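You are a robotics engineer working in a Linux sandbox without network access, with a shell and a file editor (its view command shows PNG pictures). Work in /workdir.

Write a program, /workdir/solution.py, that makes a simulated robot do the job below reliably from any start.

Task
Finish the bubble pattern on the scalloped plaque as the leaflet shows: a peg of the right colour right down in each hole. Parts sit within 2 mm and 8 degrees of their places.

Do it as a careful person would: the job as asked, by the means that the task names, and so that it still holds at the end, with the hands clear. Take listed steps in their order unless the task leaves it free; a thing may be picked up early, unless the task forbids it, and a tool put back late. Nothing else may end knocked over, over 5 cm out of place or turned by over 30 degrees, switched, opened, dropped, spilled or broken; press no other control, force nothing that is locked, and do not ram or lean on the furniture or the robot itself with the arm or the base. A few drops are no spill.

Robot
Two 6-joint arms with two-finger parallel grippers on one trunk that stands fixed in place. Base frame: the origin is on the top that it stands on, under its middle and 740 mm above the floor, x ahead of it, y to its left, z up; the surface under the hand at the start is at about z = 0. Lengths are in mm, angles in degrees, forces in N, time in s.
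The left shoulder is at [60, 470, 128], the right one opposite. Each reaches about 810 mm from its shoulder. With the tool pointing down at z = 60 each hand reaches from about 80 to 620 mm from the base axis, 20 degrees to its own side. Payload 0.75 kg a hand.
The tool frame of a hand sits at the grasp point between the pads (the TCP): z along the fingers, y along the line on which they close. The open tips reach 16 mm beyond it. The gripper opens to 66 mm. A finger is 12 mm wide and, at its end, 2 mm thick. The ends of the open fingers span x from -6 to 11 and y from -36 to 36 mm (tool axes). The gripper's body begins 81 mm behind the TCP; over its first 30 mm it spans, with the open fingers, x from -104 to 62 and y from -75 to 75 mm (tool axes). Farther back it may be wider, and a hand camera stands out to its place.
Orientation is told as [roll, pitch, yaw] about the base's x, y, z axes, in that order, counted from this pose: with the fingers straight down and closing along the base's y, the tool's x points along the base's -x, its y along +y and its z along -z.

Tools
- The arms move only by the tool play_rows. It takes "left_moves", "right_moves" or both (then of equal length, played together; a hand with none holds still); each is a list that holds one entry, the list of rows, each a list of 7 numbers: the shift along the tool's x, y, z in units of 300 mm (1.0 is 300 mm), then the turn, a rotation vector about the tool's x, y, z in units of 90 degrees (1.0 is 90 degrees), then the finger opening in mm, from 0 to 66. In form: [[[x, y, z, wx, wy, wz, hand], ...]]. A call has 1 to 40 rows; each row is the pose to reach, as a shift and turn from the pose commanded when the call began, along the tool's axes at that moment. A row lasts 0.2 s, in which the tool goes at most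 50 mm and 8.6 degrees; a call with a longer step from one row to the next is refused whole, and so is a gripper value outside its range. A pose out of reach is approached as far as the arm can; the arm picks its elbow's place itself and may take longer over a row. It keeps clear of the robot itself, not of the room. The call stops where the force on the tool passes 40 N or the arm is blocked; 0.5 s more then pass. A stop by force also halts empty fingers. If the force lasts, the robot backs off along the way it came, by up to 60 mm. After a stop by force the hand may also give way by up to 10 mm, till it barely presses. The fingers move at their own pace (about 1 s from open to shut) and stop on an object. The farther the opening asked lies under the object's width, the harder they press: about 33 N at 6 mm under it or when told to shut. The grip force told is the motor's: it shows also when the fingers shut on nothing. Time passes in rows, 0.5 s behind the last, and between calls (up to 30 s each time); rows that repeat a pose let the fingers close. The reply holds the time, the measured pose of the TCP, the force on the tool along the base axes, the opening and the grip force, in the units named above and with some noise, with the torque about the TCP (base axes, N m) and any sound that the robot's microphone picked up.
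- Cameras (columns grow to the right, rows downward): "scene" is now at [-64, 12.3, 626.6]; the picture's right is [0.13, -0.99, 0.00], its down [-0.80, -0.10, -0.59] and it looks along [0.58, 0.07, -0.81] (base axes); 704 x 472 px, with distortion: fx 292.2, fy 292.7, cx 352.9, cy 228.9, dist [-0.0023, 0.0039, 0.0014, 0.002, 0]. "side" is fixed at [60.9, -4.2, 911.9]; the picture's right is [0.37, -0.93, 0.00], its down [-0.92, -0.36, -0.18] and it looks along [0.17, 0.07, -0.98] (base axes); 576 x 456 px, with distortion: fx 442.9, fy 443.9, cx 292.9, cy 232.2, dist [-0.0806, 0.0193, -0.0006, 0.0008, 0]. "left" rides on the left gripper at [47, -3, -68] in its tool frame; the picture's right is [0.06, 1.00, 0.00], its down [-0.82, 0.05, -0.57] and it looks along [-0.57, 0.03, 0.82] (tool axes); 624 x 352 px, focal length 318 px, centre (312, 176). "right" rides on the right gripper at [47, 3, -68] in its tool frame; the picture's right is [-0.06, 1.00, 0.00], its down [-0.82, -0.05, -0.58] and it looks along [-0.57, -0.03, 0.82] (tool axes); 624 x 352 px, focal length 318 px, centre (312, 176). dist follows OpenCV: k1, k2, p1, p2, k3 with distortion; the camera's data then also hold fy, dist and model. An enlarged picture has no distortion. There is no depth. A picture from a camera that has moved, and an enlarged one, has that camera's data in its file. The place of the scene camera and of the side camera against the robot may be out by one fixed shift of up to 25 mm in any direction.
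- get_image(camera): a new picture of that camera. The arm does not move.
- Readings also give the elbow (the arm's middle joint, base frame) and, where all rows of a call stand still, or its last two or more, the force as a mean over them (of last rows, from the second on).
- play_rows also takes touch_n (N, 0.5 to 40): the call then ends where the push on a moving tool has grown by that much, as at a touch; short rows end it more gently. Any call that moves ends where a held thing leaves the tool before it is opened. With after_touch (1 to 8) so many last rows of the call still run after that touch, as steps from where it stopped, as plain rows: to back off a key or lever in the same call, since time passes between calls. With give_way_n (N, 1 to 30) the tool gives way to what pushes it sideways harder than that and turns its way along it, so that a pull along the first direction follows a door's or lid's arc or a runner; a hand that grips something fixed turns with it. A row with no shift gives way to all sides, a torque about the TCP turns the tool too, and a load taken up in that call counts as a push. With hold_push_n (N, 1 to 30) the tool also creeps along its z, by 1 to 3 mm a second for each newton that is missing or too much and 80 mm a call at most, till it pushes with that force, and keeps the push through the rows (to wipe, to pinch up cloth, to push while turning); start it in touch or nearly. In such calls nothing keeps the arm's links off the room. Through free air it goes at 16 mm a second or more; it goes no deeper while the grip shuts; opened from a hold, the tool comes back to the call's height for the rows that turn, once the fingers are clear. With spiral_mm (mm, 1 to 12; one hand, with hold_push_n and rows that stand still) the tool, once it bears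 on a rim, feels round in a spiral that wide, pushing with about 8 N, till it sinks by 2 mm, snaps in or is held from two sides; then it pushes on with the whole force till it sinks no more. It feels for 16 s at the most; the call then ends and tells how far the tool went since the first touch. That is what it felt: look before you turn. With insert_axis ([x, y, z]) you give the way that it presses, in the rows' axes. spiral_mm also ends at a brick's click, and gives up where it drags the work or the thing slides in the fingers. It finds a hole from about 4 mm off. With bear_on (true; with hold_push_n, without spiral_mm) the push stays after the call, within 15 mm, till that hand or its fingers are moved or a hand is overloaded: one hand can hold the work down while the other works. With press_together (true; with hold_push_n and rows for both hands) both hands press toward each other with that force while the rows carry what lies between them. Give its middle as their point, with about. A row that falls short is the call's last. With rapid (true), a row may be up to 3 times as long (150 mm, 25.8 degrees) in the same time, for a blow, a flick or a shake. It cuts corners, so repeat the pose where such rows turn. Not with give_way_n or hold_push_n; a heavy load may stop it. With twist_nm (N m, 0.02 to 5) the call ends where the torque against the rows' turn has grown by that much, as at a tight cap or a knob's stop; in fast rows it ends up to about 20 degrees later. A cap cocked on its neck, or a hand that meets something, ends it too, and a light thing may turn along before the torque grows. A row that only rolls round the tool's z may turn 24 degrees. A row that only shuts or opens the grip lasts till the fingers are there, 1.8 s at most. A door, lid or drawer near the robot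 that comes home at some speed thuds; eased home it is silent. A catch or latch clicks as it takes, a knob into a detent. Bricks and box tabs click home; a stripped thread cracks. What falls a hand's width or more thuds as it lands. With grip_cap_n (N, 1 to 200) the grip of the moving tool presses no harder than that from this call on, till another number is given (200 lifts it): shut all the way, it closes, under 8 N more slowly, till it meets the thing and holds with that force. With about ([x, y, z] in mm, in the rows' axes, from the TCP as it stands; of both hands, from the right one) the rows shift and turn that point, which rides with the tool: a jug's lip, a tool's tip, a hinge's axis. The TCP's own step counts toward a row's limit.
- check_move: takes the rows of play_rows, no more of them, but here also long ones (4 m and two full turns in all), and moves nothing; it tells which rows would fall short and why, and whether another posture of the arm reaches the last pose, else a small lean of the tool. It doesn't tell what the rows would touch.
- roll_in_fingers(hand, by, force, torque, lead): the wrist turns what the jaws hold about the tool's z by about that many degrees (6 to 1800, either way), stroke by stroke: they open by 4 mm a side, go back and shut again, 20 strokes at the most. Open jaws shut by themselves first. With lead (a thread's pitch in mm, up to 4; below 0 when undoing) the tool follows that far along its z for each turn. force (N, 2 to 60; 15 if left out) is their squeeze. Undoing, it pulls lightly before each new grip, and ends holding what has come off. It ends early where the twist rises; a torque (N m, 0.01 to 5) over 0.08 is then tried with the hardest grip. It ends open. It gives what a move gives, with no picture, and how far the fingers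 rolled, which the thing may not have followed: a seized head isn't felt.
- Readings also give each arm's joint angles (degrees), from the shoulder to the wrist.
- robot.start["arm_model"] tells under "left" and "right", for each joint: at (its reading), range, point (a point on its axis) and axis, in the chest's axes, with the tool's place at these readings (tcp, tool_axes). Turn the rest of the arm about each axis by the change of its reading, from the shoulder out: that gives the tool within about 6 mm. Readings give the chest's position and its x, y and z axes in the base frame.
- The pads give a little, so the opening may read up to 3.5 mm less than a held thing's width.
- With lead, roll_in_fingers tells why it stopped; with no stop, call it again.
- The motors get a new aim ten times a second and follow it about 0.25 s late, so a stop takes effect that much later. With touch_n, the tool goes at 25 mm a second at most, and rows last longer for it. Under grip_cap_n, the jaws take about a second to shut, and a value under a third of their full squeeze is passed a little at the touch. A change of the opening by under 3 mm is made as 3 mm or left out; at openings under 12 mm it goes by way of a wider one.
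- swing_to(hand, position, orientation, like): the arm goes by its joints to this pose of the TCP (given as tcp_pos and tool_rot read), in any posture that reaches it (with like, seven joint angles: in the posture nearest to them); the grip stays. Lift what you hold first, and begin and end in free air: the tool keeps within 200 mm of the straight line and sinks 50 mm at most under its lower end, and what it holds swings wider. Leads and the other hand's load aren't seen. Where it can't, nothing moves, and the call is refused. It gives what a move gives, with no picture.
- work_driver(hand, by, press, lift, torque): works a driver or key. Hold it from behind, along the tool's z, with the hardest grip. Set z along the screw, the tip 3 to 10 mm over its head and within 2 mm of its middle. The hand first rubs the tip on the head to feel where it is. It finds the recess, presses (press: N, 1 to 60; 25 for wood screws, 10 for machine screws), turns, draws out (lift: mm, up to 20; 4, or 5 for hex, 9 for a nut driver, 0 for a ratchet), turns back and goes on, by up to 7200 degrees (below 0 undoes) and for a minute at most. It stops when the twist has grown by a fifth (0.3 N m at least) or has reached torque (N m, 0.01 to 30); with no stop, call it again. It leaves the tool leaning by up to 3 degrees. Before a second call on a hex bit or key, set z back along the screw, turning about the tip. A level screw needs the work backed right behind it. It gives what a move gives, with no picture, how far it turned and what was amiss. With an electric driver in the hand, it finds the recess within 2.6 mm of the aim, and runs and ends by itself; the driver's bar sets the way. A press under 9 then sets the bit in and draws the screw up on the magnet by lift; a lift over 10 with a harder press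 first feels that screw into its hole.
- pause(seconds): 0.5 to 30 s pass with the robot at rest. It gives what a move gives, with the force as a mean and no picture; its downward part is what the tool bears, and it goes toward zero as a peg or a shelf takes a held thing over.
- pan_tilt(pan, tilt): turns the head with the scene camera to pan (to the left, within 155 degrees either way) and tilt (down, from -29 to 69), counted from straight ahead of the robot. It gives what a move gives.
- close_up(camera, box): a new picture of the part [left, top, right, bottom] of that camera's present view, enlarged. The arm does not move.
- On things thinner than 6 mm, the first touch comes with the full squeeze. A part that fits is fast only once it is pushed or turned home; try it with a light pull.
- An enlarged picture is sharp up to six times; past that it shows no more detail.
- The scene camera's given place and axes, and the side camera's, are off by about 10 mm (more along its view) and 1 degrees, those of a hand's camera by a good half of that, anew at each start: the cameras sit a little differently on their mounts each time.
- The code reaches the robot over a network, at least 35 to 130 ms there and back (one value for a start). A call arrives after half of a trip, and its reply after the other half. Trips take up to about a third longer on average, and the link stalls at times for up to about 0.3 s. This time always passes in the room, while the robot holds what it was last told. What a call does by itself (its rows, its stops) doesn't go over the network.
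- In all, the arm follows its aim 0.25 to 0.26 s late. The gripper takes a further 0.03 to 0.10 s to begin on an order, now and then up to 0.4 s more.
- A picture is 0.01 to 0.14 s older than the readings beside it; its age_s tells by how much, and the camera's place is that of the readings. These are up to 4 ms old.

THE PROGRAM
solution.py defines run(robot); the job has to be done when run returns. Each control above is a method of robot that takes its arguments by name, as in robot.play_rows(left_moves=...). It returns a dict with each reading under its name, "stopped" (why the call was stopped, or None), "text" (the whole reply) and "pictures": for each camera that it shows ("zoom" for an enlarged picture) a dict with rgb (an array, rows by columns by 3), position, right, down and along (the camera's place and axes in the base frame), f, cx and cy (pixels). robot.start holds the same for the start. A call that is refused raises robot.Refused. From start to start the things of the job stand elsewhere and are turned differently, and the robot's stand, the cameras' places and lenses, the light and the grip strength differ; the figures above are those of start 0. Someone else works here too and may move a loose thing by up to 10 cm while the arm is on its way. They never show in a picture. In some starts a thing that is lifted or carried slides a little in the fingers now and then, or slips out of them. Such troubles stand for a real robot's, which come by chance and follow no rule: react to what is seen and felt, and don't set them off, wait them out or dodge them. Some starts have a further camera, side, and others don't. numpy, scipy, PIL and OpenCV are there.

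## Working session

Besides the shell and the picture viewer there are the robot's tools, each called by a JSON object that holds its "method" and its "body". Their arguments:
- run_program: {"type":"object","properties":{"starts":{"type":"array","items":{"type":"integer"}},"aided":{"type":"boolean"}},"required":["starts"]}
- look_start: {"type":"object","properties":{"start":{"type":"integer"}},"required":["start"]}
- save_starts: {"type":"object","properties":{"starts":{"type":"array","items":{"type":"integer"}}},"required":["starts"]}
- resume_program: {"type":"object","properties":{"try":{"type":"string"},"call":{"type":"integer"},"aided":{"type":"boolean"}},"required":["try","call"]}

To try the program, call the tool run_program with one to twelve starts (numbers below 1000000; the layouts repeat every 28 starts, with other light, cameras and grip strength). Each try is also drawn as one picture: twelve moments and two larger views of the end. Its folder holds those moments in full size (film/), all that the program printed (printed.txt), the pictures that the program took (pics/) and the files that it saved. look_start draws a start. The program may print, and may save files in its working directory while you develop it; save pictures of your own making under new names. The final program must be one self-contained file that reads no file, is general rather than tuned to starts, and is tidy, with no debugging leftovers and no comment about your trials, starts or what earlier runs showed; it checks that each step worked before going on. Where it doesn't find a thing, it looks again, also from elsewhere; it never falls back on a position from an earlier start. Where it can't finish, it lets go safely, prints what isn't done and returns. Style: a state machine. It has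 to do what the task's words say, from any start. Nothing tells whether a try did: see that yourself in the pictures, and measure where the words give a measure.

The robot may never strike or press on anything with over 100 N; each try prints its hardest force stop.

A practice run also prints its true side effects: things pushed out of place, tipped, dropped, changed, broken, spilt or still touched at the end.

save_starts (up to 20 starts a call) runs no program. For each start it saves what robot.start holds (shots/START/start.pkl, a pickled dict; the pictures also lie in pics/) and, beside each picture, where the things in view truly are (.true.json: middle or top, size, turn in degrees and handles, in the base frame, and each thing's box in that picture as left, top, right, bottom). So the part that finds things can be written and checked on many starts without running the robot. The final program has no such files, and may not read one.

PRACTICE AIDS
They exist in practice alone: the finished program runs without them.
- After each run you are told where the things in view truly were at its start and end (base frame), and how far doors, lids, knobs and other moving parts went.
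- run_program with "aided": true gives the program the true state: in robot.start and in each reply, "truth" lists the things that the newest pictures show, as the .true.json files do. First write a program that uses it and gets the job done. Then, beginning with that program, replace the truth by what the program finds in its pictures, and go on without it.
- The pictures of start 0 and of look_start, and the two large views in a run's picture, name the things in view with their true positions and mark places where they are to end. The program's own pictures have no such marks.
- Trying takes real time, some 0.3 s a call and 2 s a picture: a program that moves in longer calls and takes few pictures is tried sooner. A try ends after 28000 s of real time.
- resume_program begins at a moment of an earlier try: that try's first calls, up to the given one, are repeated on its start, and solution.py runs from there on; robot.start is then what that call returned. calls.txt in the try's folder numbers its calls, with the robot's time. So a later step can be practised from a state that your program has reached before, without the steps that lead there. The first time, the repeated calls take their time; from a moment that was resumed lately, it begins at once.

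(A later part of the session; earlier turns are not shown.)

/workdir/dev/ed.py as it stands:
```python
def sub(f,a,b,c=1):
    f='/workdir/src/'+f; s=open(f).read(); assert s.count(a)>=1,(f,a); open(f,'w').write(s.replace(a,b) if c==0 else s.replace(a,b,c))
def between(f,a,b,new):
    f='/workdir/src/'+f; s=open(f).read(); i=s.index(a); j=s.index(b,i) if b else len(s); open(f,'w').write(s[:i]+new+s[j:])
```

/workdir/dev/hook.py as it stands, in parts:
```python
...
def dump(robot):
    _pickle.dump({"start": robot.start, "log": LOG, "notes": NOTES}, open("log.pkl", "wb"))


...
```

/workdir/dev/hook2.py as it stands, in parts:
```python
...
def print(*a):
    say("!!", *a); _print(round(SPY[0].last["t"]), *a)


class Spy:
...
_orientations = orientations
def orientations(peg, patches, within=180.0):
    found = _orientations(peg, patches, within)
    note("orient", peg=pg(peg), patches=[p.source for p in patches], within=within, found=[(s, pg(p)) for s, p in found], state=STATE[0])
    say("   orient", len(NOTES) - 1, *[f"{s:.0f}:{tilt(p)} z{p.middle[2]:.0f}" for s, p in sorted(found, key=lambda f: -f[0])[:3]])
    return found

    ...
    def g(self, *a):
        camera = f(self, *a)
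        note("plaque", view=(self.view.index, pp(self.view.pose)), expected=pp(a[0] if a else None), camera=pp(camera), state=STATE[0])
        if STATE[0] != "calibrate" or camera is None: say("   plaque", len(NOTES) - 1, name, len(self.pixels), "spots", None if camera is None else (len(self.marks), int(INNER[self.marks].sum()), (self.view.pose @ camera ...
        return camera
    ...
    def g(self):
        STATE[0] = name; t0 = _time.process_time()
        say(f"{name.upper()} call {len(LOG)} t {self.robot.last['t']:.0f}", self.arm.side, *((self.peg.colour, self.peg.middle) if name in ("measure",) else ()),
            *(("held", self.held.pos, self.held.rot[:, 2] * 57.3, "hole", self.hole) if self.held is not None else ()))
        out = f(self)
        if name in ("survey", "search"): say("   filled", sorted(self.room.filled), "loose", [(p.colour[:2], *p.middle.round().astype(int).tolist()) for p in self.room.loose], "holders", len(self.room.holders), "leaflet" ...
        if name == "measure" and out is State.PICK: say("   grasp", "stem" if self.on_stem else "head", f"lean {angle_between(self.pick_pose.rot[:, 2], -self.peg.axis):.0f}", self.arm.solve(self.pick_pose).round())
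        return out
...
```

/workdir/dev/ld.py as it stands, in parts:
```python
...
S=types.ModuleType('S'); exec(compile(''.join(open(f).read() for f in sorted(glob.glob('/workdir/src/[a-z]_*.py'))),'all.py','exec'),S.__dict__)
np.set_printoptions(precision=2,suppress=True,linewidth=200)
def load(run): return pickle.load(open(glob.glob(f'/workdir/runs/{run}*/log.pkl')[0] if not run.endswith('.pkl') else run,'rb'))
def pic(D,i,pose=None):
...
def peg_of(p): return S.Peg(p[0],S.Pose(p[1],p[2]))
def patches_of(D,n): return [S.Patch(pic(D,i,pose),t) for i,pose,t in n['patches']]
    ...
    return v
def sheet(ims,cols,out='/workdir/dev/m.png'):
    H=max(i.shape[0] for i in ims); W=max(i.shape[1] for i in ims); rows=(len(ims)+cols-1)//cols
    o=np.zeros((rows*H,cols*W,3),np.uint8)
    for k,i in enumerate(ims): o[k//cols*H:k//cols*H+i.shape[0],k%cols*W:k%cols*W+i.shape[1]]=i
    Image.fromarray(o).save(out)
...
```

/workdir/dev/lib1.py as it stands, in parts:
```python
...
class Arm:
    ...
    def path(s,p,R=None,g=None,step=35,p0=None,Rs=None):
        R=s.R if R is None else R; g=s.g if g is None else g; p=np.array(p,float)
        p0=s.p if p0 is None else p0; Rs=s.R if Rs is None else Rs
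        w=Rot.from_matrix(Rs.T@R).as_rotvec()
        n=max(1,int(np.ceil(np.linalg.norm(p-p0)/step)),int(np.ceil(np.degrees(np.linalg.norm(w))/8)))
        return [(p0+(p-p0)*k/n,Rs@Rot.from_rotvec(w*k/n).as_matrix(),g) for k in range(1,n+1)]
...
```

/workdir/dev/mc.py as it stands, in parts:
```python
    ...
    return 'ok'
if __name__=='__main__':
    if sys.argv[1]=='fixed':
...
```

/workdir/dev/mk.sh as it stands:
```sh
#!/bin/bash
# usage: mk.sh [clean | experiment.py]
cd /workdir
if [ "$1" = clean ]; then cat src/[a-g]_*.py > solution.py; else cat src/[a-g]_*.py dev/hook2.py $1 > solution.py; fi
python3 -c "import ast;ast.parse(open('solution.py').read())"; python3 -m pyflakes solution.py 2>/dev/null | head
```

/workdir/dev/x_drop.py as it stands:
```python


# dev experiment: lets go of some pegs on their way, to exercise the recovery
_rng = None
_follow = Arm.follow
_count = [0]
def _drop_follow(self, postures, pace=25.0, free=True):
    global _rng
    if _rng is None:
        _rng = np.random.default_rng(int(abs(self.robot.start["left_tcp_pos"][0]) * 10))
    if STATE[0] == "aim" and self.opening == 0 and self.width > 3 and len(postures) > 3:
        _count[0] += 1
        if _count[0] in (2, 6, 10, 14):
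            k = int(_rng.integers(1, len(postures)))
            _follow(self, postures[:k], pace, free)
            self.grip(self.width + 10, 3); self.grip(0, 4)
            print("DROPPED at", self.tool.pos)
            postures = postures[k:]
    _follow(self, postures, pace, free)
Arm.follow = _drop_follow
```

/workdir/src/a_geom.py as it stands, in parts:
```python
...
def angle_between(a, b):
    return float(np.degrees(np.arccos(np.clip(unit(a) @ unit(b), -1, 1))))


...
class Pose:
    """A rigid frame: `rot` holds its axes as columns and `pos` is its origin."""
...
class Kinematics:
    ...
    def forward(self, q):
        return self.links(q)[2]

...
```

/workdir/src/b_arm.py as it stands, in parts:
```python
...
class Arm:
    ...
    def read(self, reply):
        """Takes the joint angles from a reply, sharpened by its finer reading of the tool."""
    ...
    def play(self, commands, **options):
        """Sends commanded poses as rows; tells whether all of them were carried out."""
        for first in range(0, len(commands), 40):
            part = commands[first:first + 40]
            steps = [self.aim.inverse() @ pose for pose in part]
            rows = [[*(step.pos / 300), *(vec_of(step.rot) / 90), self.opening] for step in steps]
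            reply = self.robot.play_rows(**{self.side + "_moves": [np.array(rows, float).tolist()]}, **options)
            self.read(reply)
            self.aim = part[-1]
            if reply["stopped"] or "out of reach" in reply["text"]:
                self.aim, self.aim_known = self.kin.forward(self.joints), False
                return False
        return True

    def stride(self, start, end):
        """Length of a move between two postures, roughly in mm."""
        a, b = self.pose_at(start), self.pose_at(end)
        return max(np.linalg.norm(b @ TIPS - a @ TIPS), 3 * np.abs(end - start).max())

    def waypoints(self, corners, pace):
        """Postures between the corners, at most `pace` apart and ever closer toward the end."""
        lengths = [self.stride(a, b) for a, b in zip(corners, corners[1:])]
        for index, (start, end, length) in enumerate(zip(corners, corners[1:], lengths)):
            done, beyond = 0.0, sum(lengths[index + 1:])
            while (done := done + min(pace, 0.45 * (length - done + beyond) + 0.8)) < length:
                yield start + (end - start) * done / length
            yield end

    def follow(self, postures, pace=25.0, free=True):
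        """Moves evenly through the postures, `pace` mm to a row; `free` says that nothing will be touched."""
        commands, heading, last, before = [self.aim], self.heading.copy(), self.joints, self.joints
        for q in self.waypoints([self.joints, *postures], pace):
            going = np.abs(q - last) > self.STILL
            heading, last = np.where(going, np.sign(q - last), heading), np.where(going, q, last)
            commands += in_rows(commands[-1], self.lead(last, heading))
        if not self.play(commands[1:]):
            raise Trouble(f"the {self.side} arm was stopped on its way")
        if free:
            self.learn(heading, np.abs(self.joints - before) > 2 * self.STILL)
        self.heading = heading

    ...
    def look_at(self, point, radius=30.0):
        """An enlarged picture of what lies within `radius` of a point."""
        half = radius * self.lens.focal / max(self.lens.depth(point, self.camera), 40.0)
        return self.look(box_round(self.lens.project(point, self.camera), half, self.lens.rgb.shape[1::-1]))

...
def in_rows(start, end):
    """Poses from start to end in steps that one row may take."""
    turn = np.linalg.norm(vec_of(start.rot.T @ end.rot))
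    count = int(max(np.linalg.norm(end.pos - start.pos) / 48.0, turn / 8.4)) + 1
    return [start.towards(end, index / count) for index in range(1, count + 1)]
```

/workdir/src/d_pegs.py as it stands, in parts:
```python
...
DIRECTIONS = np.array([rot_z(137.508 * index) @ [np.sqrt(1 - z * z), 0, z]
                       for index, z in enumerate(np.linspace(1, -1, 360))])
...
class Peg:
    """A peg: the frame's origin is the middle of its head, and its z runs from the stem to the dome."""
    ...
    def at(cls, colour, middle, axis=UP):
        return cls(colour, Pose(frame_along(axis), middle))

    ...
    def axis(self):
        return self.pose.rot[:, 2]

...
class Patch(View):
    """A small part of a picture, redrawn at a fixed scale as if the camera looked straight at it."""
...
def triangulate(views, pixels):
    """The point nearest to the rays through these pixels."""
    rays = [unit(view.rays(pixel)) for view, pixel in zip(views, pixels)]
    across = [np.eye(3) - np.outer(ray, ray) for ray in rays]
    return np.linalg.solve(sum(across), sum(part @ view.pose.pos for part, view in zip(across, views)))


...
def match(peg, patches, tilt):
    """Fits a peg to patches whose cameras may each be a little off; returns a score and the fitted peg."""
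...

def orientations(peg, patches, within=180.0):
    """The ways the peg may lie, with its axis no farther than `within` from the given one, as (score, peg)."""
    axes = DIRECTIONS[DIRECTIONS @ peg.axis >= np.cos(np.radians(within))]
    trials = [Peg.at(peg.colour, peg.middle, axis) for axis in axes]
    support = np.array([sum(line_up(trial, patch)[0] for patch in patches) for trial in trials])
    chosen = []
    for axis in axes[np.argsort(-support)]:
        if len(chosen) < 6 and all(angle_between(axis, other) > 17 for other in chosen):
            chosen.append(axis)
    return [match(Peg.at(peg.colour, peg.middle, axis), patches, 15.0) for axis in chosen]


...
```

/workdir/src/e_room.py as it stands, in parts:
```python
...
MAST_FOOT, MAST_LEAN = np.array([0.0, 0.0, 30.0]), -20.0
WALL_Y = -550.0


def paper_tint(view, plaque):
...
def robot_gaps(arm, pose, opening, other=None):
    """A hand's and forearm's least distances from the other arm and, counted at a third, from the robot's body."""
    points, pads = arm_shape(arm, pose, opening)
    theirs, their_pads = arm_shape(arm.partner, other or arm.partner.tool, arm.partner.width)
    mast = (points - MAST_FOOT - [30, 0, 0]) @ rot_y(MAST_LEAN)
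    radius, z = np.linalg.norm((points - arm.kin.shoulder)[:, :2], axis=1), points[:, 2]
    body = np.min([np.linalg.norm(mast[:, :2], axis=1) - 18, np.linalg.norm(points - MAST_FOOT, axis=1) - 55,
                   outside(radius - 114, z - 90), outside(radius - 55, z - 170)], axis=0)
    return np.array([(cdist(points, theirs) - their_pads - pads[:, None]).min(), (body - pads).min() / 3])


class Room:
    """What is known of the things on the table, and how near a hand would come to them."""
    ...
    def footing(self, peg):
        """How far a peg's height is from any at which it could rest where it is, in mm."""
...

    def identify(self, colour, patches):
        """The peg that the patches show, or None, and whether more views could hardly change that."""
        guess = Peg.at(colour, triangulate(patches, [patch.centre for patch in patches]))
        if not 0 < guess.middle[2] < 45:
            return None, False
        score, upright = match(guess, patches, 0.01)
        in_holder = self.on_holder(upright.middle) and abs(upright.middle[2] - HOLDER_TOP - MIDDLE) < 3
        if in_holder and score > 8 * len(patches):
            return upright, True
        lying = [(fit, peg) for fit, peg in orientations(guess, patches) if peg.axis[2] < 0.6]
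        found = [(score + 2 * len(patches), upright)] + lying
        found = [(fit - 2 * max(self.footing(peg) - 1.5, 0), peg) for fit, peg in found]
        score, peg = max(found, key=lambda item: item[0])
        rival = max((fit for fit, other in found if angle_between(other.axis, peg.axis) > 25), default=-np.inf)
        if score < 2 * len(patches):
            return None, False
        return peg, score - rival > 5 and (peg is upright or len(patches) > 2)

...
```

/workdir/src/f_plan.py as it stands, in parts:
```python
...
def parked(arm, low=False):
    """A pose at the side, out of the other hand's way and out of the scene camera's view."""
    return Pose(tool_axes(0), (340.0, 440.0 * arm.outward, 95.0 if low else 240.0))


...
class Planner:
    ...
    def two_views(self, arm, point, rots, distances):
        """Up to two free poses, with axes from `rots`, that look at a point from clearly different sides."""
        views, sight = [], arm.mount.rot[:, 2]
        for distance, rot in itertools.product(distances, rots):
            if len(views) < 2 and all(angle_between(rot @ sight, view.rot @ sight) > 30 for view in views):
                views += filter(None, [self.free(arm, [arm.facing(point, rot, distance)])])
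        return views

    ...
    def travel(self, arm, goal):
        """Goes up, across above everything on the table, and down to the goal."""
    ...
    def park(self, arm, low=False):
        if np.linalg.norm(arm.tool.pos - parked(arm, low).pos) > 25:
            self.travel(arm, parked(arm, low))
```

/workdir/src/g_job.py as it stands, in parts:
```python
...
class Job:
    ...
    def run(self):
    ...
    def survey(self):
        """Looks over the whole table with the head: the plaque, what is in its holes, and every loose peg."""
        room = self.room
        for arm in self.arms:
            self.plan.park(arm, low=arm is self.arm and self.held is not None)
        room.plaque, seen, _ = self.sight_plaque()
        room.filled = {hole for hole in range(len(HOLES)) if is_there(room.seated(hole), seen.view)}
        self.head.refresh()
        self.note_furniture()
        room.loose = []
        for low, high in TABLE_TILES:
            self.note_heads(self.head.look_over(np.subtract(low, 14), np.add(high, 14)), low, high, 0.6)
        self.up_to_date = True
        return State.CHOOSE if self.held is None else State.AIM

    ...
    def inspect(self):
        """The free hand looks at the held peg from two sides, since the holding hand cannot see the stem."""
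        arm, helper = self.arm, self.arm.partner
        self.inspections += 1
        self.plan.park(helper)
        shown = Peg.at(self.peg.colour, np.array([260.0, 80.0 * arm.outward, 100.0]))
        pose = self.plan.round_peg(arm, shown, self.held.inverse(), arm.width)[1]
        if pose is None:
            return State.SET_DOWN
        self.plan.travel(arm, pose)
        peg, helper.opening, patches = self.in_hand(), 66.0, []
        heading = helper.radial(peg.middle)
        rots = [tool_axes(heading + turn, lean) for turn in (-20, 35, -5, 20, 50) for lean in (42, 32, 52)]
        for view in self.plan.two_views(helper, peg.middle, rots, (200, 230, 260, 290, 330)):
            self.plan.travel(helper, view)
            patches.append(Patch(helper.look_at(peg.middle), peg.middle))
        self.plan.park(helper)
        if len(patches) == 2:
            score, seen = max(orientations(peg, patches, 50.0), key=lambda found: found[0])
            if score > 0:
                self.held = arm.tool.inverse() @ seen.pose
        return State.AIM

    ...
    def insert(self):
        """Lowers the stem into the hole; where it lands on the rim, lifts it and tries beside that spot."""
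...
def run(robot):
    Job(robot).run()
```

```bash
cd /workdir; cat > dev/idreg.py <<'E'
# collects, for each identify note that is not a plain holder peg, the candidate list with the true tilt
import sys,pickle,glob; sys.path.insert(0,'/workdir/dev')
from ld import *
from multiprocessing import Pool
def truth_near(D,at,colour,p):
    T=[t for d in D['log'][max(at-3,0):at] for t in d.get('truth',[]) if t['name'].startswith(colour)]
    return min(T[::-1],key=lambda t:np.linalg.norm(np.array(t['centre'])-p)) if T else None
def work(run):
    D=load(run+'/log.pkl'); out=[]
    for k,n in enumerate(D['notes']):
        if n['tag']=='identify' and n['peg'] is not None and D['notes'][k-1]['tag']=='orient':
            R=S.Room(); R.plaque=S.Pose(*n['plaque']); R.holders=[(S.Pose(*f),h) for f,h in n['holders']]
            P=patches_of(D,n); g=S.Peg.at(n['colour'],S.triangulate(P,[p.centre for p in P]))
            sc,up=S.match(g,P,0.01)
            c=[(sc,0.0,R.footing(up),True,up.middle)]+[(s,S.angle_between(S.Peg(p[0],S.Pose(p[1],p[2])).axis,S.UP),R.footing(peg_of(p)),False,p[2]) for s,p in D['notes'][k-1]['found']]
            t=truth_near(D,n['at'],n['colour'],n['peg'][2])
            out.append(('id',run,k,n['colour'],len(P),n['sure'],t and t['tilt'],c))
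        if n['tag']=='orient' and n['state']=='inspect':
            P=patches_of(D,n); g=peg_of(n['peg'])
            a=max(n['found'],key=lambda f:f[0]); b=max(S.orientations(g,P,180),key=lambda f:f[0])
            t=truth_near(D,n['at'],g.colour,g.middle)
            out.append(('ins',run,k,round(a[0]),round(S.angle_between(peg_of(a[1]).axis,S.UP)),round(b[0]),round(S.angle_between(b[1].axis,S.UP)),t and t['tilt']))
    return out
if __name__=='__main__':
    runs=[r for r in sorted(glob.glob('/workdir/runs/02[4678]*'))]
    with Pool(2) as p: res=sum(p.map(work,runs),[])
    pickle.dump(res,open('/workdir/dev/idreg.pkl','wb'))
E
time OMP_NUM_THREADS=1 python3 dev/idreg.py; python3 - <<'E'
import pickle,numpy as np
res=pickle.load(open('/workdir/dev/idreg.pkl','rb'))
ins=[r for r in res if r[0]=='ins']
print(len(ins),'inspections; differing:')
for r in ins:
    if abs(r[4]-r[6])>6 or r[7] is None or abs(r[6]-r[7])>10: print(r[1][-12:],r[2:])
ids=[r for r in res if r[0]=='id' and r[6] is not None]
def decide(r,w,dead,bonus):
    c=[(s+(bonus*r[4] if up else 0)-w*max(f-dead,0),t,f) for s,t,f,up,_ in r[7] if up or np.cos(np.radians(t))<0.6]
    return max(c)
F=[decide(r,2,1.5,2)[2] for r in ids if abs(decide(r,2,1.5,2)[1]-r[6])<15]
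print(len(ids),'footing of right ones',np.percentile(F,[50,75,90,97,100]).round(1))
for w,dead,bonus in((2,1.5,2),(4,1.5,2),(5,1.5,2),(4,1.0,2),(6,1.5,2),(4,1.5,0),(6,1.0,1)):
    bad=[(r[1][-8:],r[2],r[4],r[6],round(decide(r,w,dead,bonus)[1])) for r in ids if abs(decide(r,w,dead,bonus)[1]-r[6])>20]
    print(w,dead,bonus,len(bad),bad)
E
```

```text
23 inspections; differing:
028_start145 (133, 21, 47, 62, 175, 177)
028_start145 (136, 33, 50, 40, 129, 137)
146 footing of right ones [0.7 1.3 1.5 2.2 8.5]
2 1.5 2 6 [('start142', 94, 2, 23, 161), ('start142', 96, 3, 23, 161), ('start142', 138, 2, 45, 0), ('start145', 127, 2, 180, 0), ('start145', 129, 3, 180, 0), ('start161', 30, 2, 180, 0)]
4 1.5 2 4 [('start142', 94, 2, 23, 161), ('start142', 96, 3, 23, 161), ('start142', 138, 2, 45, 0), ('start145', 129, 3, 180, 0)]
5 1.5 2 4 [('start142', 94, 2, 23, 161), ('start142', 96, 3, 23, 161), ('start142', 138, 2, 45, 0), ('start145', 129, 3, 180, 0)]
4 1.0 2 4 [('start142', 94, 2, 23, 161), ('start142', 96, 3, 23, 161), ('start142', 138, 2, 45, 0), ('start145', 129, 3, 180, 0)]
6 1.5 2 3 [('start142', 94, 2, 23, 161), ('start142', 96, 3, 23, 161), ('start142', 138, 2, 45, 0)]
4 1.5 0 6 [('_start14', 64, 3, 0, 178), ('start130', 32, 2, 0, 171), ('start142', 94, 2, 23, 161), ('start142', 96, 3, 23, 161), ('start142', 138, 2, 45, 0), ('start167', 151, 2, 0, 144)]
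6 1.0 1 3 [('start142', 94, 2, 23, 161), ('start142', 96, 3, 23, 161), ('start142', 138, 2, 45, 0)]
real	0m16.904s
user	0m29.541s
sys	0m1.141s
```

```bash
cd /workdir; python3 - <<'E'
import pickle,numpy as np
res=pickle.load(open('/workdir/dev/idreg.pkl','rb'))
ids=[r for r in res if r[0]=='id' and r[6] is not None]
for r in ids:
    if r[1].endswith('142') and r[2] in(94,96,138,140): print(r[2],r[3],r[4],r[5],r[6],[(round(s),round(t),round(float(f),1)) for s,t,f,up,_ in r[7]])
def decide(r,w,cap,bonus,lean):
    c=[(s+(bonus*r[4] if up else 0 if np.cos(np.radians(t))<0.6 else -lean*r[4])-w*np.clip(f-1.5,0,cap),t,f) for s,t,f,up,_ in r[7]]
    return max(c)
for a in((6,2.5,2,99),(6,2,2,99),(6,3,2,99),(6,2.5,2,4),(6,2.5,2,3),(6,2.5,2,2),(6,2.5,2,1),(6,2.5,2,0)):
    bad=[(r[1][-3:],r[2],r[4],r[6],round(decide(r,*a)[1])) for r in ids if abs(decide(r,*a)[1]-r[6])>(20 if r[6]>5 else 5)]
    print(a,len(bad),bad)
E
```

```text
94 green 2 False 23 [(29, 0, 3.5), (39, 23, 3.2), (42, 17, 2.6), (32, 7, 3.1), (39, 39, 3.7), (33, 173, 3.7), (37, 161, 3.4)]
96 green 3 True 23 [(48, 0, 3.0), (59, 23, 3.5), (62, 36, 4.5), (47, 23, 3.9), (55, 12, 2.9), (62, 161, 3.9), (52, 30, 3.2)]
138 pink 2 True 45 [(56, 0, 2.9), (65, 48, 0.0), (58, 9, 3.2), (49, 25, 2.6), (50, 51, 0.9), (48, 24, 2.6), (52, 30, 2.6)]
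(6, 2.5, 2, 99) 3 [('142', 94, 2, 23, 161), ('142', 96, 3, 23, 161), ('142', 138, 2, 45, 0)]
(6, 2, 2, 99) 3 [('142', 94, 2, 23, 161), ('142', 96, 3, 23, 161), ('142', 138, 2, 45, 0)]
(6, 3, 2, 99) 3 [('142', 94, 2, 23, 161), ('142', 96, 3, 23, 161), ('142', 138, 2, 45, 0)]
(6, 2.5, 2, 4) 1 [('142', 96, 3, 23, 161)]
(6, 2.5, 2, 3) 2 [('142', 96, 3, 23, 161), ('152', 95, 2, 0, 12)]
(6, 2.5, 2, 2) 7 [('t28', 32, 2, 0, 19), ('113', 32, 2, 0, 19), ('119', 45, 2, 1, 16), ('130', 32, 2, 0, 9), ('142', 96, 3, 23, 161), ('145', 42, 2, 0, 15), ('152', 95, 2, 0, 12)]
(6, 2.5, 2, 1) 16 [('t14', 62, 2, 0, 16), ('t28', 32, 2, 0, 22), ('t28', 32, 2, 0, 19), ('t66', 32, 2, 0, 20), ('t78', 32, 2, 0, 13), ('t82', 32, 2, 0, 14), ('113', 32, 2, 0, 19), ('113', 81, 2, 0, 6), ('116', 32, 2, 0, 12), ('119', 32, 2, 0, 16), ('119', 45, 2, 1, 16), ('130', 32, 2, 0, 9), ('130', 34, 3, 0, 7), ('142', 96, 3, 23, 161), ('145', 42, 2, 0, 15), ('152', 95, 2, 0, 12)]
(6, 2.5, 2, 0) 26 [('t14', 62, 2, 0, 16), ('t14', 97, 3, 0, 22), ('t28', 32, 2, 0, 22), ('rt3', 32, 2, 0, 16), ('t41', 32, 2, 0, 11), ('t28', 32, 2, 0, 19), ('t58', 45, 2, 0, 7), ('t66', 32, 2, 0, 20), ('t78', 32, 2, 0, 13), ('t82', 32, 2, 0, 14), ('113', 32, 2, 0, 19), ('113', 81, 2, 0, 6), ('116', 32, 2, 0, 12), ('119', 32, 2, 0, 16), ('119', 45, 2, 1, 16), ('123', 33, 2, 0, 17), ('130', 32, 2, 0, 9), ('130', 34, 3, 0, 7), ('137', 32, 2, 0, 14), ('142', 96, 3, 23, 161), ('145', 42, 2, 0, 15), ('145', 95, 2, 0, 22), ('145', 127, 2, 180, 48), ('149', 25, 2, 0, 23), ('152', 95, 2, 0, 12), ('167', 151, 2, 0, 33)]
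```

```bash
cd /workdir; cat > /tmp/e1.py <<'E'
import sys; sys.path.insert(0,'/workdir/dev')
from ed import *
sub('e_room.py','''        lying = [(fit, peg) for fit, peg in orientations(guess, patches) if peg.axis[2] < 0.6]
        found = [(score + 2 * len(patches), upright)] + lying
        found = [(fit - 2 * max(self.footing(peg) - 1.5, 0), peg) for fit, peg in found]
''','''        found = [(fit - 5 * len(patches) * (peg.axis[2] > 0.6), peg) for fit, peg in orientations(guess, patches)]
        found.append((score + 2 * len(patches), upright))
        found = [(fit - 6 * np.clip(self.footing(peg) - 1.5, 0, 2.5), peg) for fit, peg in found]
''')
sub('e_room.py','''        """The peg that the patches show, or None, and whether more views could hardly change that."""
''','''        """The peg that the patches show, or None, and whether more views could hardly change that.

        A pose counts for less if the peg would lean without lying, or would not rest on anything.
        """
''')
sub('d_pegs.py','''def orientations(peg, patches, within=180.0):
    """The ways the peg may lie, with its axis no farther than `within` from the given one, as (score, peg)."""
    axes = DIRECTIONS[DIRECTIONS @ peg.axis >= np.cos(np.radians(within))]
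    trials = [Peg.at(peg.colour, peg.middle, axis) for axis in axes]
''','''def orientations(peg, patches):
    """The likeliest ways in which a peg at about this place may lie, as (score, peg)."""
    trials = [Peg.at(peg.colour, peg.middle, axis) for axis in DIRECTIONS]
''')
sub('d_pegs.py','for axis in axes[np.argsort(-support)]','for axis in DIRECTIONS[np.argsort(-support)]')
sub('g_job.py','orientations(peg, patches, 50.0)','orientations(peg, patches)')
sub('e_room.py','''    return np.array([(cdist(points, theirs) - their_pads - pads[:, None]).min(), (body - pads).min() / 3])
''','''    between = cdist(points, theirs) - (their_pads + ARM_MARGIN * (their_pads > 0)) - (pads + ARM_MARGIN * (pads > 0))[:, None]
    return np.array([between.min(), (body - pads).min() / 3])
''')
sub('e_room.py','''    between = cdist(points, theirs) - (their_pads + ARM_MARGIN * (their_pads > 0)) - (pads + ARM_MARGIN * (pads > 0))[:, None]
    return np.array([between.min(), (body - pads).min() / 3])
''','''    own_room, their_room = (np.where(room > 0, room + ARM_MARGIN, 0) for room in (pads, their_pads))
    return np.array([(cdist(points, theirs) - their_room - own_room[:, None]).min(), (body - pads).min() / 3])
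''')
sub('e_room.py','WALL_Y = -550.0\n','WALL_Y = -550.0\nARM_MARGIN = 7.0\n')
sub('b_arm.py','''            self.read(reply)
            self.aim = part[-1]
            if reply["stopped"] or "out of reach" in reply["text"]:
                self.aim, self.aim_known = self.kin.forward(self.joints), False
                return False
        return True
''','''            self.aim = part[-1]
            if not self.went_through(reply):
                return False
        return True

    def went_through(self, reply):
        """Reads both arms after a call; where it ended early, their commanded poses are no longer known."""
        stopped = reply["stopped"] or "out of reach" in reply["text"]
        for arm in (self, self.partner):
            arm.read(reply)
            if stopped:
                arm.aim, arm.aim_known = arm.kin.forward(arm.joints), False
        return not stopped

    def back_off(self, commands):
        """Goes a little way back along the commanded poses, from the one at which the arm was stopped."""
        here = int(np.argmin([np.abs(pose @ np.eye(3) - self.aim @ np.eye(3)).sum() for pose in commands]))
        way = [self.aim]
        for pose in reversed(commands[max(here - 2, 0):max(here, 1)]):
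            way += in_rows(way[-1], pose)
        self.play(way[1:])
''')
sub('b_arm.py','''        here = int(np.argmin([np.abs(pose @ np.eye(3) - self.aim @ np.eye(3)).sum() for pose in commands]))
''','''        marks = 100 * np.eye(3)
        here = int(np.argmin([np.linalg.norm(pose @ marks - self.aim @ marks) for pose in commands]))
''')
sub('b_arm.py','''        if not self.play(commands[1:]):
''','''        if not self.play(commands[1:]):
            self.back_off(commands)
''')
sub('b_arm.py','''        self.read(reply)
        self.aim, self.aim_known = aim, not reply["stopped"]
        if reply["stopped"]:
            self.aim = self.kin.forward(self.joints)
''','''        self.aim, self.aim_known = aim, True
        if not self.went_through(reply):
''')
sub('g_job.py','''        room = self.room
        for arm in self.arms:
            self.plan.park(arm, low''','''        room = self.room
        for arm in self.arms[::-1] if self.setbacks % 2 else self.arms:
            self.plan.park(arm, low''')
s=open('dev/hook2.py').read().replace('def orientations(peg, patches, within=180.0):','def orientations(peg, patches):').replace('_orientations(peg, patches, within)','_orientations(peg, patches)').replace('within=within','within=180'); open('dev/hook2.py','w').write(s)
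E
python3 /tmp/e1.py; awk 'length>120{print FILENAME":"FNR": "$0}' src/*.py; python3 - <<'E'
import sys,glob; sys.path.insert(0,'/workdir/dev')
from ld import *
import collections
c=collections.Counter()
for r in glob.glob('/workdir/runs/02[68]*'):
    D=load(r+'/log.pkl')
    for d in D['log']:
        if d['call']=='swing_to': c[tuple(l[:80] for l in d['text'].split('\n') if not any(l.startswith(p) for p in('t:','left','right','chest','head','truth')))]+=1
print(c.most_common(5))
E
cat dev/mc.py
```

```text
[((), 32)]
import sys,time,collections; sys.path.insert(0,'/workdir/dev')
from c2 import *
TT=[]; CC=[]
class Fail(Exception): pass
def run(seed,verbose=False,fixed=None):
    rng=np.random.default_rng(seed); i=int(rng.integers(28)) if fixed is None else fixed[0]; L,R,room,P=world(i)
    low=[99.,None]
    def follow(arm,postures,**kw):
        for q in arm.waypoints([arm.joints,*postures],25):
            g=room.gaps(arm,arm.pose_at(q),arm.opening,skip[0])
            g[-2]+=8
            if g.min()<low[0]: low[:]=[g.min(),(stage[0],int(g.argmin())-len(g) if g.argmin()>3+len(room.holders)+1 else int(g.argmin()),arm.pose_at(q).pos.round())]
        arm.joints=postures[-1]; arm.width=arm.opening
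    for a in (L,R):
        a.follow=(lambda a: lambda p,**k: follow(a,p))(a); a.aim_known=True
        a.zero_error=rng.normal(0,1,6)*[1,.5,.5,3,1.2,1.2]; a.joints=a.solve(S.parked(a)); a.width=66
    stage=['']; skip=[None]
    col=rng.choice(list(S.PATTERN)); 
    room.filled={h for h,(c,_) in enumerate(S.HOLES) if list(S.PATTERN).index(c)<list(S.PATTERN).index(col)}|set(rng.permutation(room.empty(col))[:rng.integers(3)].tolist())
    room.loose=[p for p in room.loose if p.colour=='yellow' or list(S.PATTERN).index(p.colour)>=list(S.PATTERN).index(col)]
    while fixed is None:
        xy=np.array([rng.uniform(-40,440),rng.uniform(-410,400),0])
        tilt=rng.choice([0,90,110,151,180],p=[.3,.2,.2,.25,.05]); ax=S.rot_z(rng.uniform(0,360))@S.rot_y(tilt)[:,2]
        peg=S.Peg.at(col,xy,ax); peg=S.Peg.at(col,xy-S.UP*peg.lowest,ax)
        d=np.hypot(*(xy-room.plaque.pos)[:2])
        if d<122 or np.hypot(*xy[:2])<75 or any(np.hypot(*(xy-a.kin.shoulder)[:2])<124 for a in(L,R)) or room.behind_leaflet(xy[None]+[20,0,0])[0]: continue
        if any((np.abs(f.inverse()@xy)[:2]<h+15).all() for f,h in room.holders) or any(np.linalg.norm((p.middle-xy)[:2])<30 for p in room.loose): continue
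        break
    else:
        col,xy,tilt=fixed[1],np.array([*fixed[2],0.]),fixed[3]; ax=S.rot_z(rng.uniform(0,360))@S.rot_y(tilt)[:,2]; room.filled=set()
        peg=S.Peg.at(col,xy,ax); peg=S.Peg.at(col,xy-S.UP*peg.lowest,ax); room.loose=[p for p in room.loose if np.linalg.norm((p.middle-xy)[:2])>20]
    room.loose.append(peg); skip[0]=peg
    arm=min((L,R),key=lambda a:np.linalg.norm(peg.middle-a.kin.shoulder)); desc=f'{seed} L{i} {col} {peg.middle.round()} t{tilt}@{S.bearing(ax):.0f} {arm.side}'
    try:
        stage[0]='view'; n=0
        for spin,lean in S.PEG_VIEWS if hasattr(S,'PEG_VIEWS') else ((-55,0),(55,0),(0,18),(140,-10),(-140,-10)):
            v=P.viewpoint(arm,peg.middle,spin,160,lean)
            if v is not None and n<3: P.travel(arm,v); n+=1
        if n<2: raise Fail('views')
        stage[0]='grasp'; pose,stem=P.grasp(arm,peg); cost=0
        desc+=f" {'stem' if stem else 'head'} c{cost:.1f} lean{S.angle_between(pose.rot[:,2],-peg.axis):.0f}"
        arm.opening=2*(S.STEM_RADIUS if stem else peg.radius)+12
        P.travel(arm,arm.funnel(pose,peg.middle,26)); arm.move(arm.funnel(pose,peg.middle,12)); arm.move(pose); held=pose.inverse()@peg.pose
        arm.opening-=13; room.loose.remove(peg); stage[0]='lift'; arm.move(arm.tool.shifted(13*S.UP))
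        if stem:
            stage[0]='meet'; t0=time.process_time(); cost,m=P.meeting(arm,peg,held.inverse()); TT.append(time.process_time()-t0); CC.append(cost)
            if m is None or not np.isfinite(cost): raise Fail('meet')
            offer,pose=m; P.travel(arm,offer); pg=S.Peg(col,arm.tool@held); t=arm.partner
            stage[0]='tview'
            vs=P.two_views(t,pg.middle,[pose.rot@S.rot_z(s)@S.rot_y(tl) for tl in (0,-20,20) for s in (-45,45,0,-90,90)],(170,200,240))
            if len(vs)<2: raise Fail('taker views %d'%len(vs))
            for v in vs: P.travel(t,v)
            stage[0]='take'; back=-pose.rot[:,2]; t.opening=2*pg.radius+12
            P.travel(t,t.funnel(pose,pg.middle,50,back)); t.move(t.funnel(pose,pg.middle,26,back)); t.move(pose); held=pose.inverse()@pg.pose; t.opening-=13; t.width=t.opening
            stage[0]='leave'; arm.opening=24; arm.move(arm.tool.shifted(-30*arm.tool.rot[:,2])); arm=t; P.park(arm.partner)
        stage[0]='inspect'
        pose=P.round_peg(arm,S.Peg.at(col,np.array([260.,80*arm.outward,100.])),held.inverse(),arm.width)[1]
        if pose is None: raise Fail('show')
        P.travel(arm,pose); h=arm.partner; h.opening=66; m=(arm.tool@held).pos
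        vs=P.two_views(h,m,[S.tool_axes(h.radial(m)+tn,ln) for tn in (-20,35,-5,20,50) for ln in (42,32,52)],(200,230,260,290,330))
        if len(vs)<2: raise Fail('helper views %d'%len(vs))
        for v in vs: P.travel(h,v)
        P.park(h)
        stage[0]='place'; cost,pl=P.placing(arm,col,held.inverse())
        if pl is None: raise Fail('place')
        e=room.plaque@S.HOLES[pl[0]][1]
        P.travel(arm,arm.funnel(pl[1],e,22)); arm.move(arm.funnel(pl[1],e,9)); arm.move(pl[1]); P.park(arm)
    except (Fail,S.Trouble) as e:
        print('FAIL',desc,stage[0],e); return 'fail '+stage[0]
    if low[0]<-1.5 or verbose: print('  low',desc,round(low[0],1),low[1])
    return 'ok'
if __name__=='__main__':
    if sys.argv[1]=='fixed':
        for f in [(14,'blue',(176,-401),0),(20,'blue',(156,-389),0),(12,'green',(77,-15),0),(6,'blue',(-40,-176),0),(12,'blue',(-6,-337),0),(0,'pink',(253,-57),151),(21,'blue',(86,-273),151)]:
            for s in range(3): run(s,True,f)
    else: print(collections.Counter(run(s) for s in range(int(sys.argv[1]),int(sys.argv[2]))),np.percentile(TT,[50,100]),np.percentile(CC,[10,50,90,100]))
```

```bash
cd /workdir; export OMP_NUM_THREADS=1; (timeout 560 python3 dev/mc.py 0 70 > /tmp/mc1.txt 2>&1 &  timeout 560 python3 dev/mc.py 70 140 > /tmp/mc2.txt 2>&1; wait); cat /tmp/mc1.txt /tmp/mc2.txt | cut -c1-200
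```

```text
FAIL 6 L12 green [ 60. 278.  10.] t90@-134 left head c0.0 lean40 inspect the right arm has no free way to [ 340. -440.  240.]
Counter({'ok': 69, 'fail inspect': 1}) [1.9  3.61] [4.   5.24 7.01 9.32]
  low 97 L3 green [ 414. -403.   15.] t0@0 right head c0.0 lean0 -2.4 ('inspect', 4, array([ 401., -363.,  105.]))
FAIL 99 L26 green [128. 348.  10.] t90@-81 left head c0.0 lean40 inspect the right arm has no free way to [ 340. -440.  240.]
  low 102 L12 blue [437. 337.  15.] t0@0 left head c0.0 lean0 -5.0 ('inspect', 4, array([392., 274., 104.]))
FAIL 117 L3 pink [366. 128.  12.] t90@171 left head c0.0 lean40 inspect the right arm has no free way to [ 340. -440.  240.]
Counter({'ok': 68, 'fail inspect': 2}) [1.84 2.94] [3.88 4.85 7.33 8.81]
```

```bash
cd /workdir; cat > /tmp/e2.py <<'E'
import sys; sys.path.insert(0,'/workdir/dev')
from ed import *
sub('g_job.py','''        for view in self.plan.two_views(helper, peg.middle, rots, (200, 230, 260, 290, 330)):
            self.plan.travel(helper, view)
            patches.append(Patch(helper.look_at(peg.middle), peg.middle))
        self.plan.park(helper)
''','''        views = self.plan.two_views(helper, peg.middle, rots, (200, 230, 260, 290, 330))
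        for view in views:
            self.plan.travel(helper, view)
            patches.append(Patch(helper.look_at(peg.middle), peg.middle))
        for pose in [*views[:-1], parked(helper)]:
            self.plan.travel(helper, pose)
''')
s=open('dev/mc.py').read().replace("        P.park(h)\n","        P.travel(h,vs[0]); P.park(h)\n"); open('dev/mc.py','w').write(s)
E
python3 /tmp/e2.py; export OMP_NUM_THREADS=1; python3 - <<'E'
import sys; sys.path.insert(0,'/workdir/dev')
import mc
for s in (6,99,117): print(mc.run(s,True))
E
(timeout 520 python3 dev/mc.py 140 210 > /tmp/mc1.txt 2>&1 &  timeout 520 python3 dev/mc.py 210 280 > /tmp/mc2.txt 2>&1; wait); cat /tmp/mc1.txt /tmp/mc2.txt | cut -c1-200
```

```text
  low 6 L12 green [ 60. 278.  10.] t90@-134 left head c0.0 lean40 4.3 ('inspect', -1, array([119., 147.,  92.]))
ok
  low 99 L26 green [128. 348.  10.] t90@-81 left head c0.0 lean40 0.2 ('grasp', 0, array([132., 339.,  20.]))
ok
  low 117 L3 pink [366. 128.  12.] t90@171 left head c0.0 lean40 1.6 ('grasp', 4, array([356., 130.,  23.]))
ok
FAIL 155 L3 red [230. 258.   8.] t90@159 left head c0.0 lean90 inspect show
  low 156 L27 blue [ -36. -131.   15.] t0@0 right head c0.0 lean0 -2.8 ('inspect', -1, array([ -15., -129.,   90.]))
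FAIL 182 L21 blue [ -7. 363.  11.] t110@176 left grasp the left hand cannot take the blue peg at [ -7. 363.]
Counter({'ok': 68, 'fail inspect': 1, 'fail grasp': 1}) [1.94 5.88] [4.01 5.35 7.18 7.73]
  low 228 L18 green [401. 338.  15.] t0@0 left head c0.0 lean0 -3.7 ('inspect', 4, array([378., 266., 103.]))
  low 260 L26 pink [ 214. -294.   15.] t0@0 right head c0.0 lean12 -3.6 ('inspect', -2, array([307., 164., 161.]))
FAIL 266 L11 blue [ 293. -366.   10.] t151@90 right stem c0.0 lean150 inspect the right arm has no free way to [300. -97. 109.]
Counter({'ok': 69, 'fail inspect': 1}) [1.91 4.56] [3.89 4.93 7.37 8.53]
```

```bash
cd /workdir; dev/mk.sh dev/x_drop.py; python3 -c "import solution"
```

```text
(no output)
```

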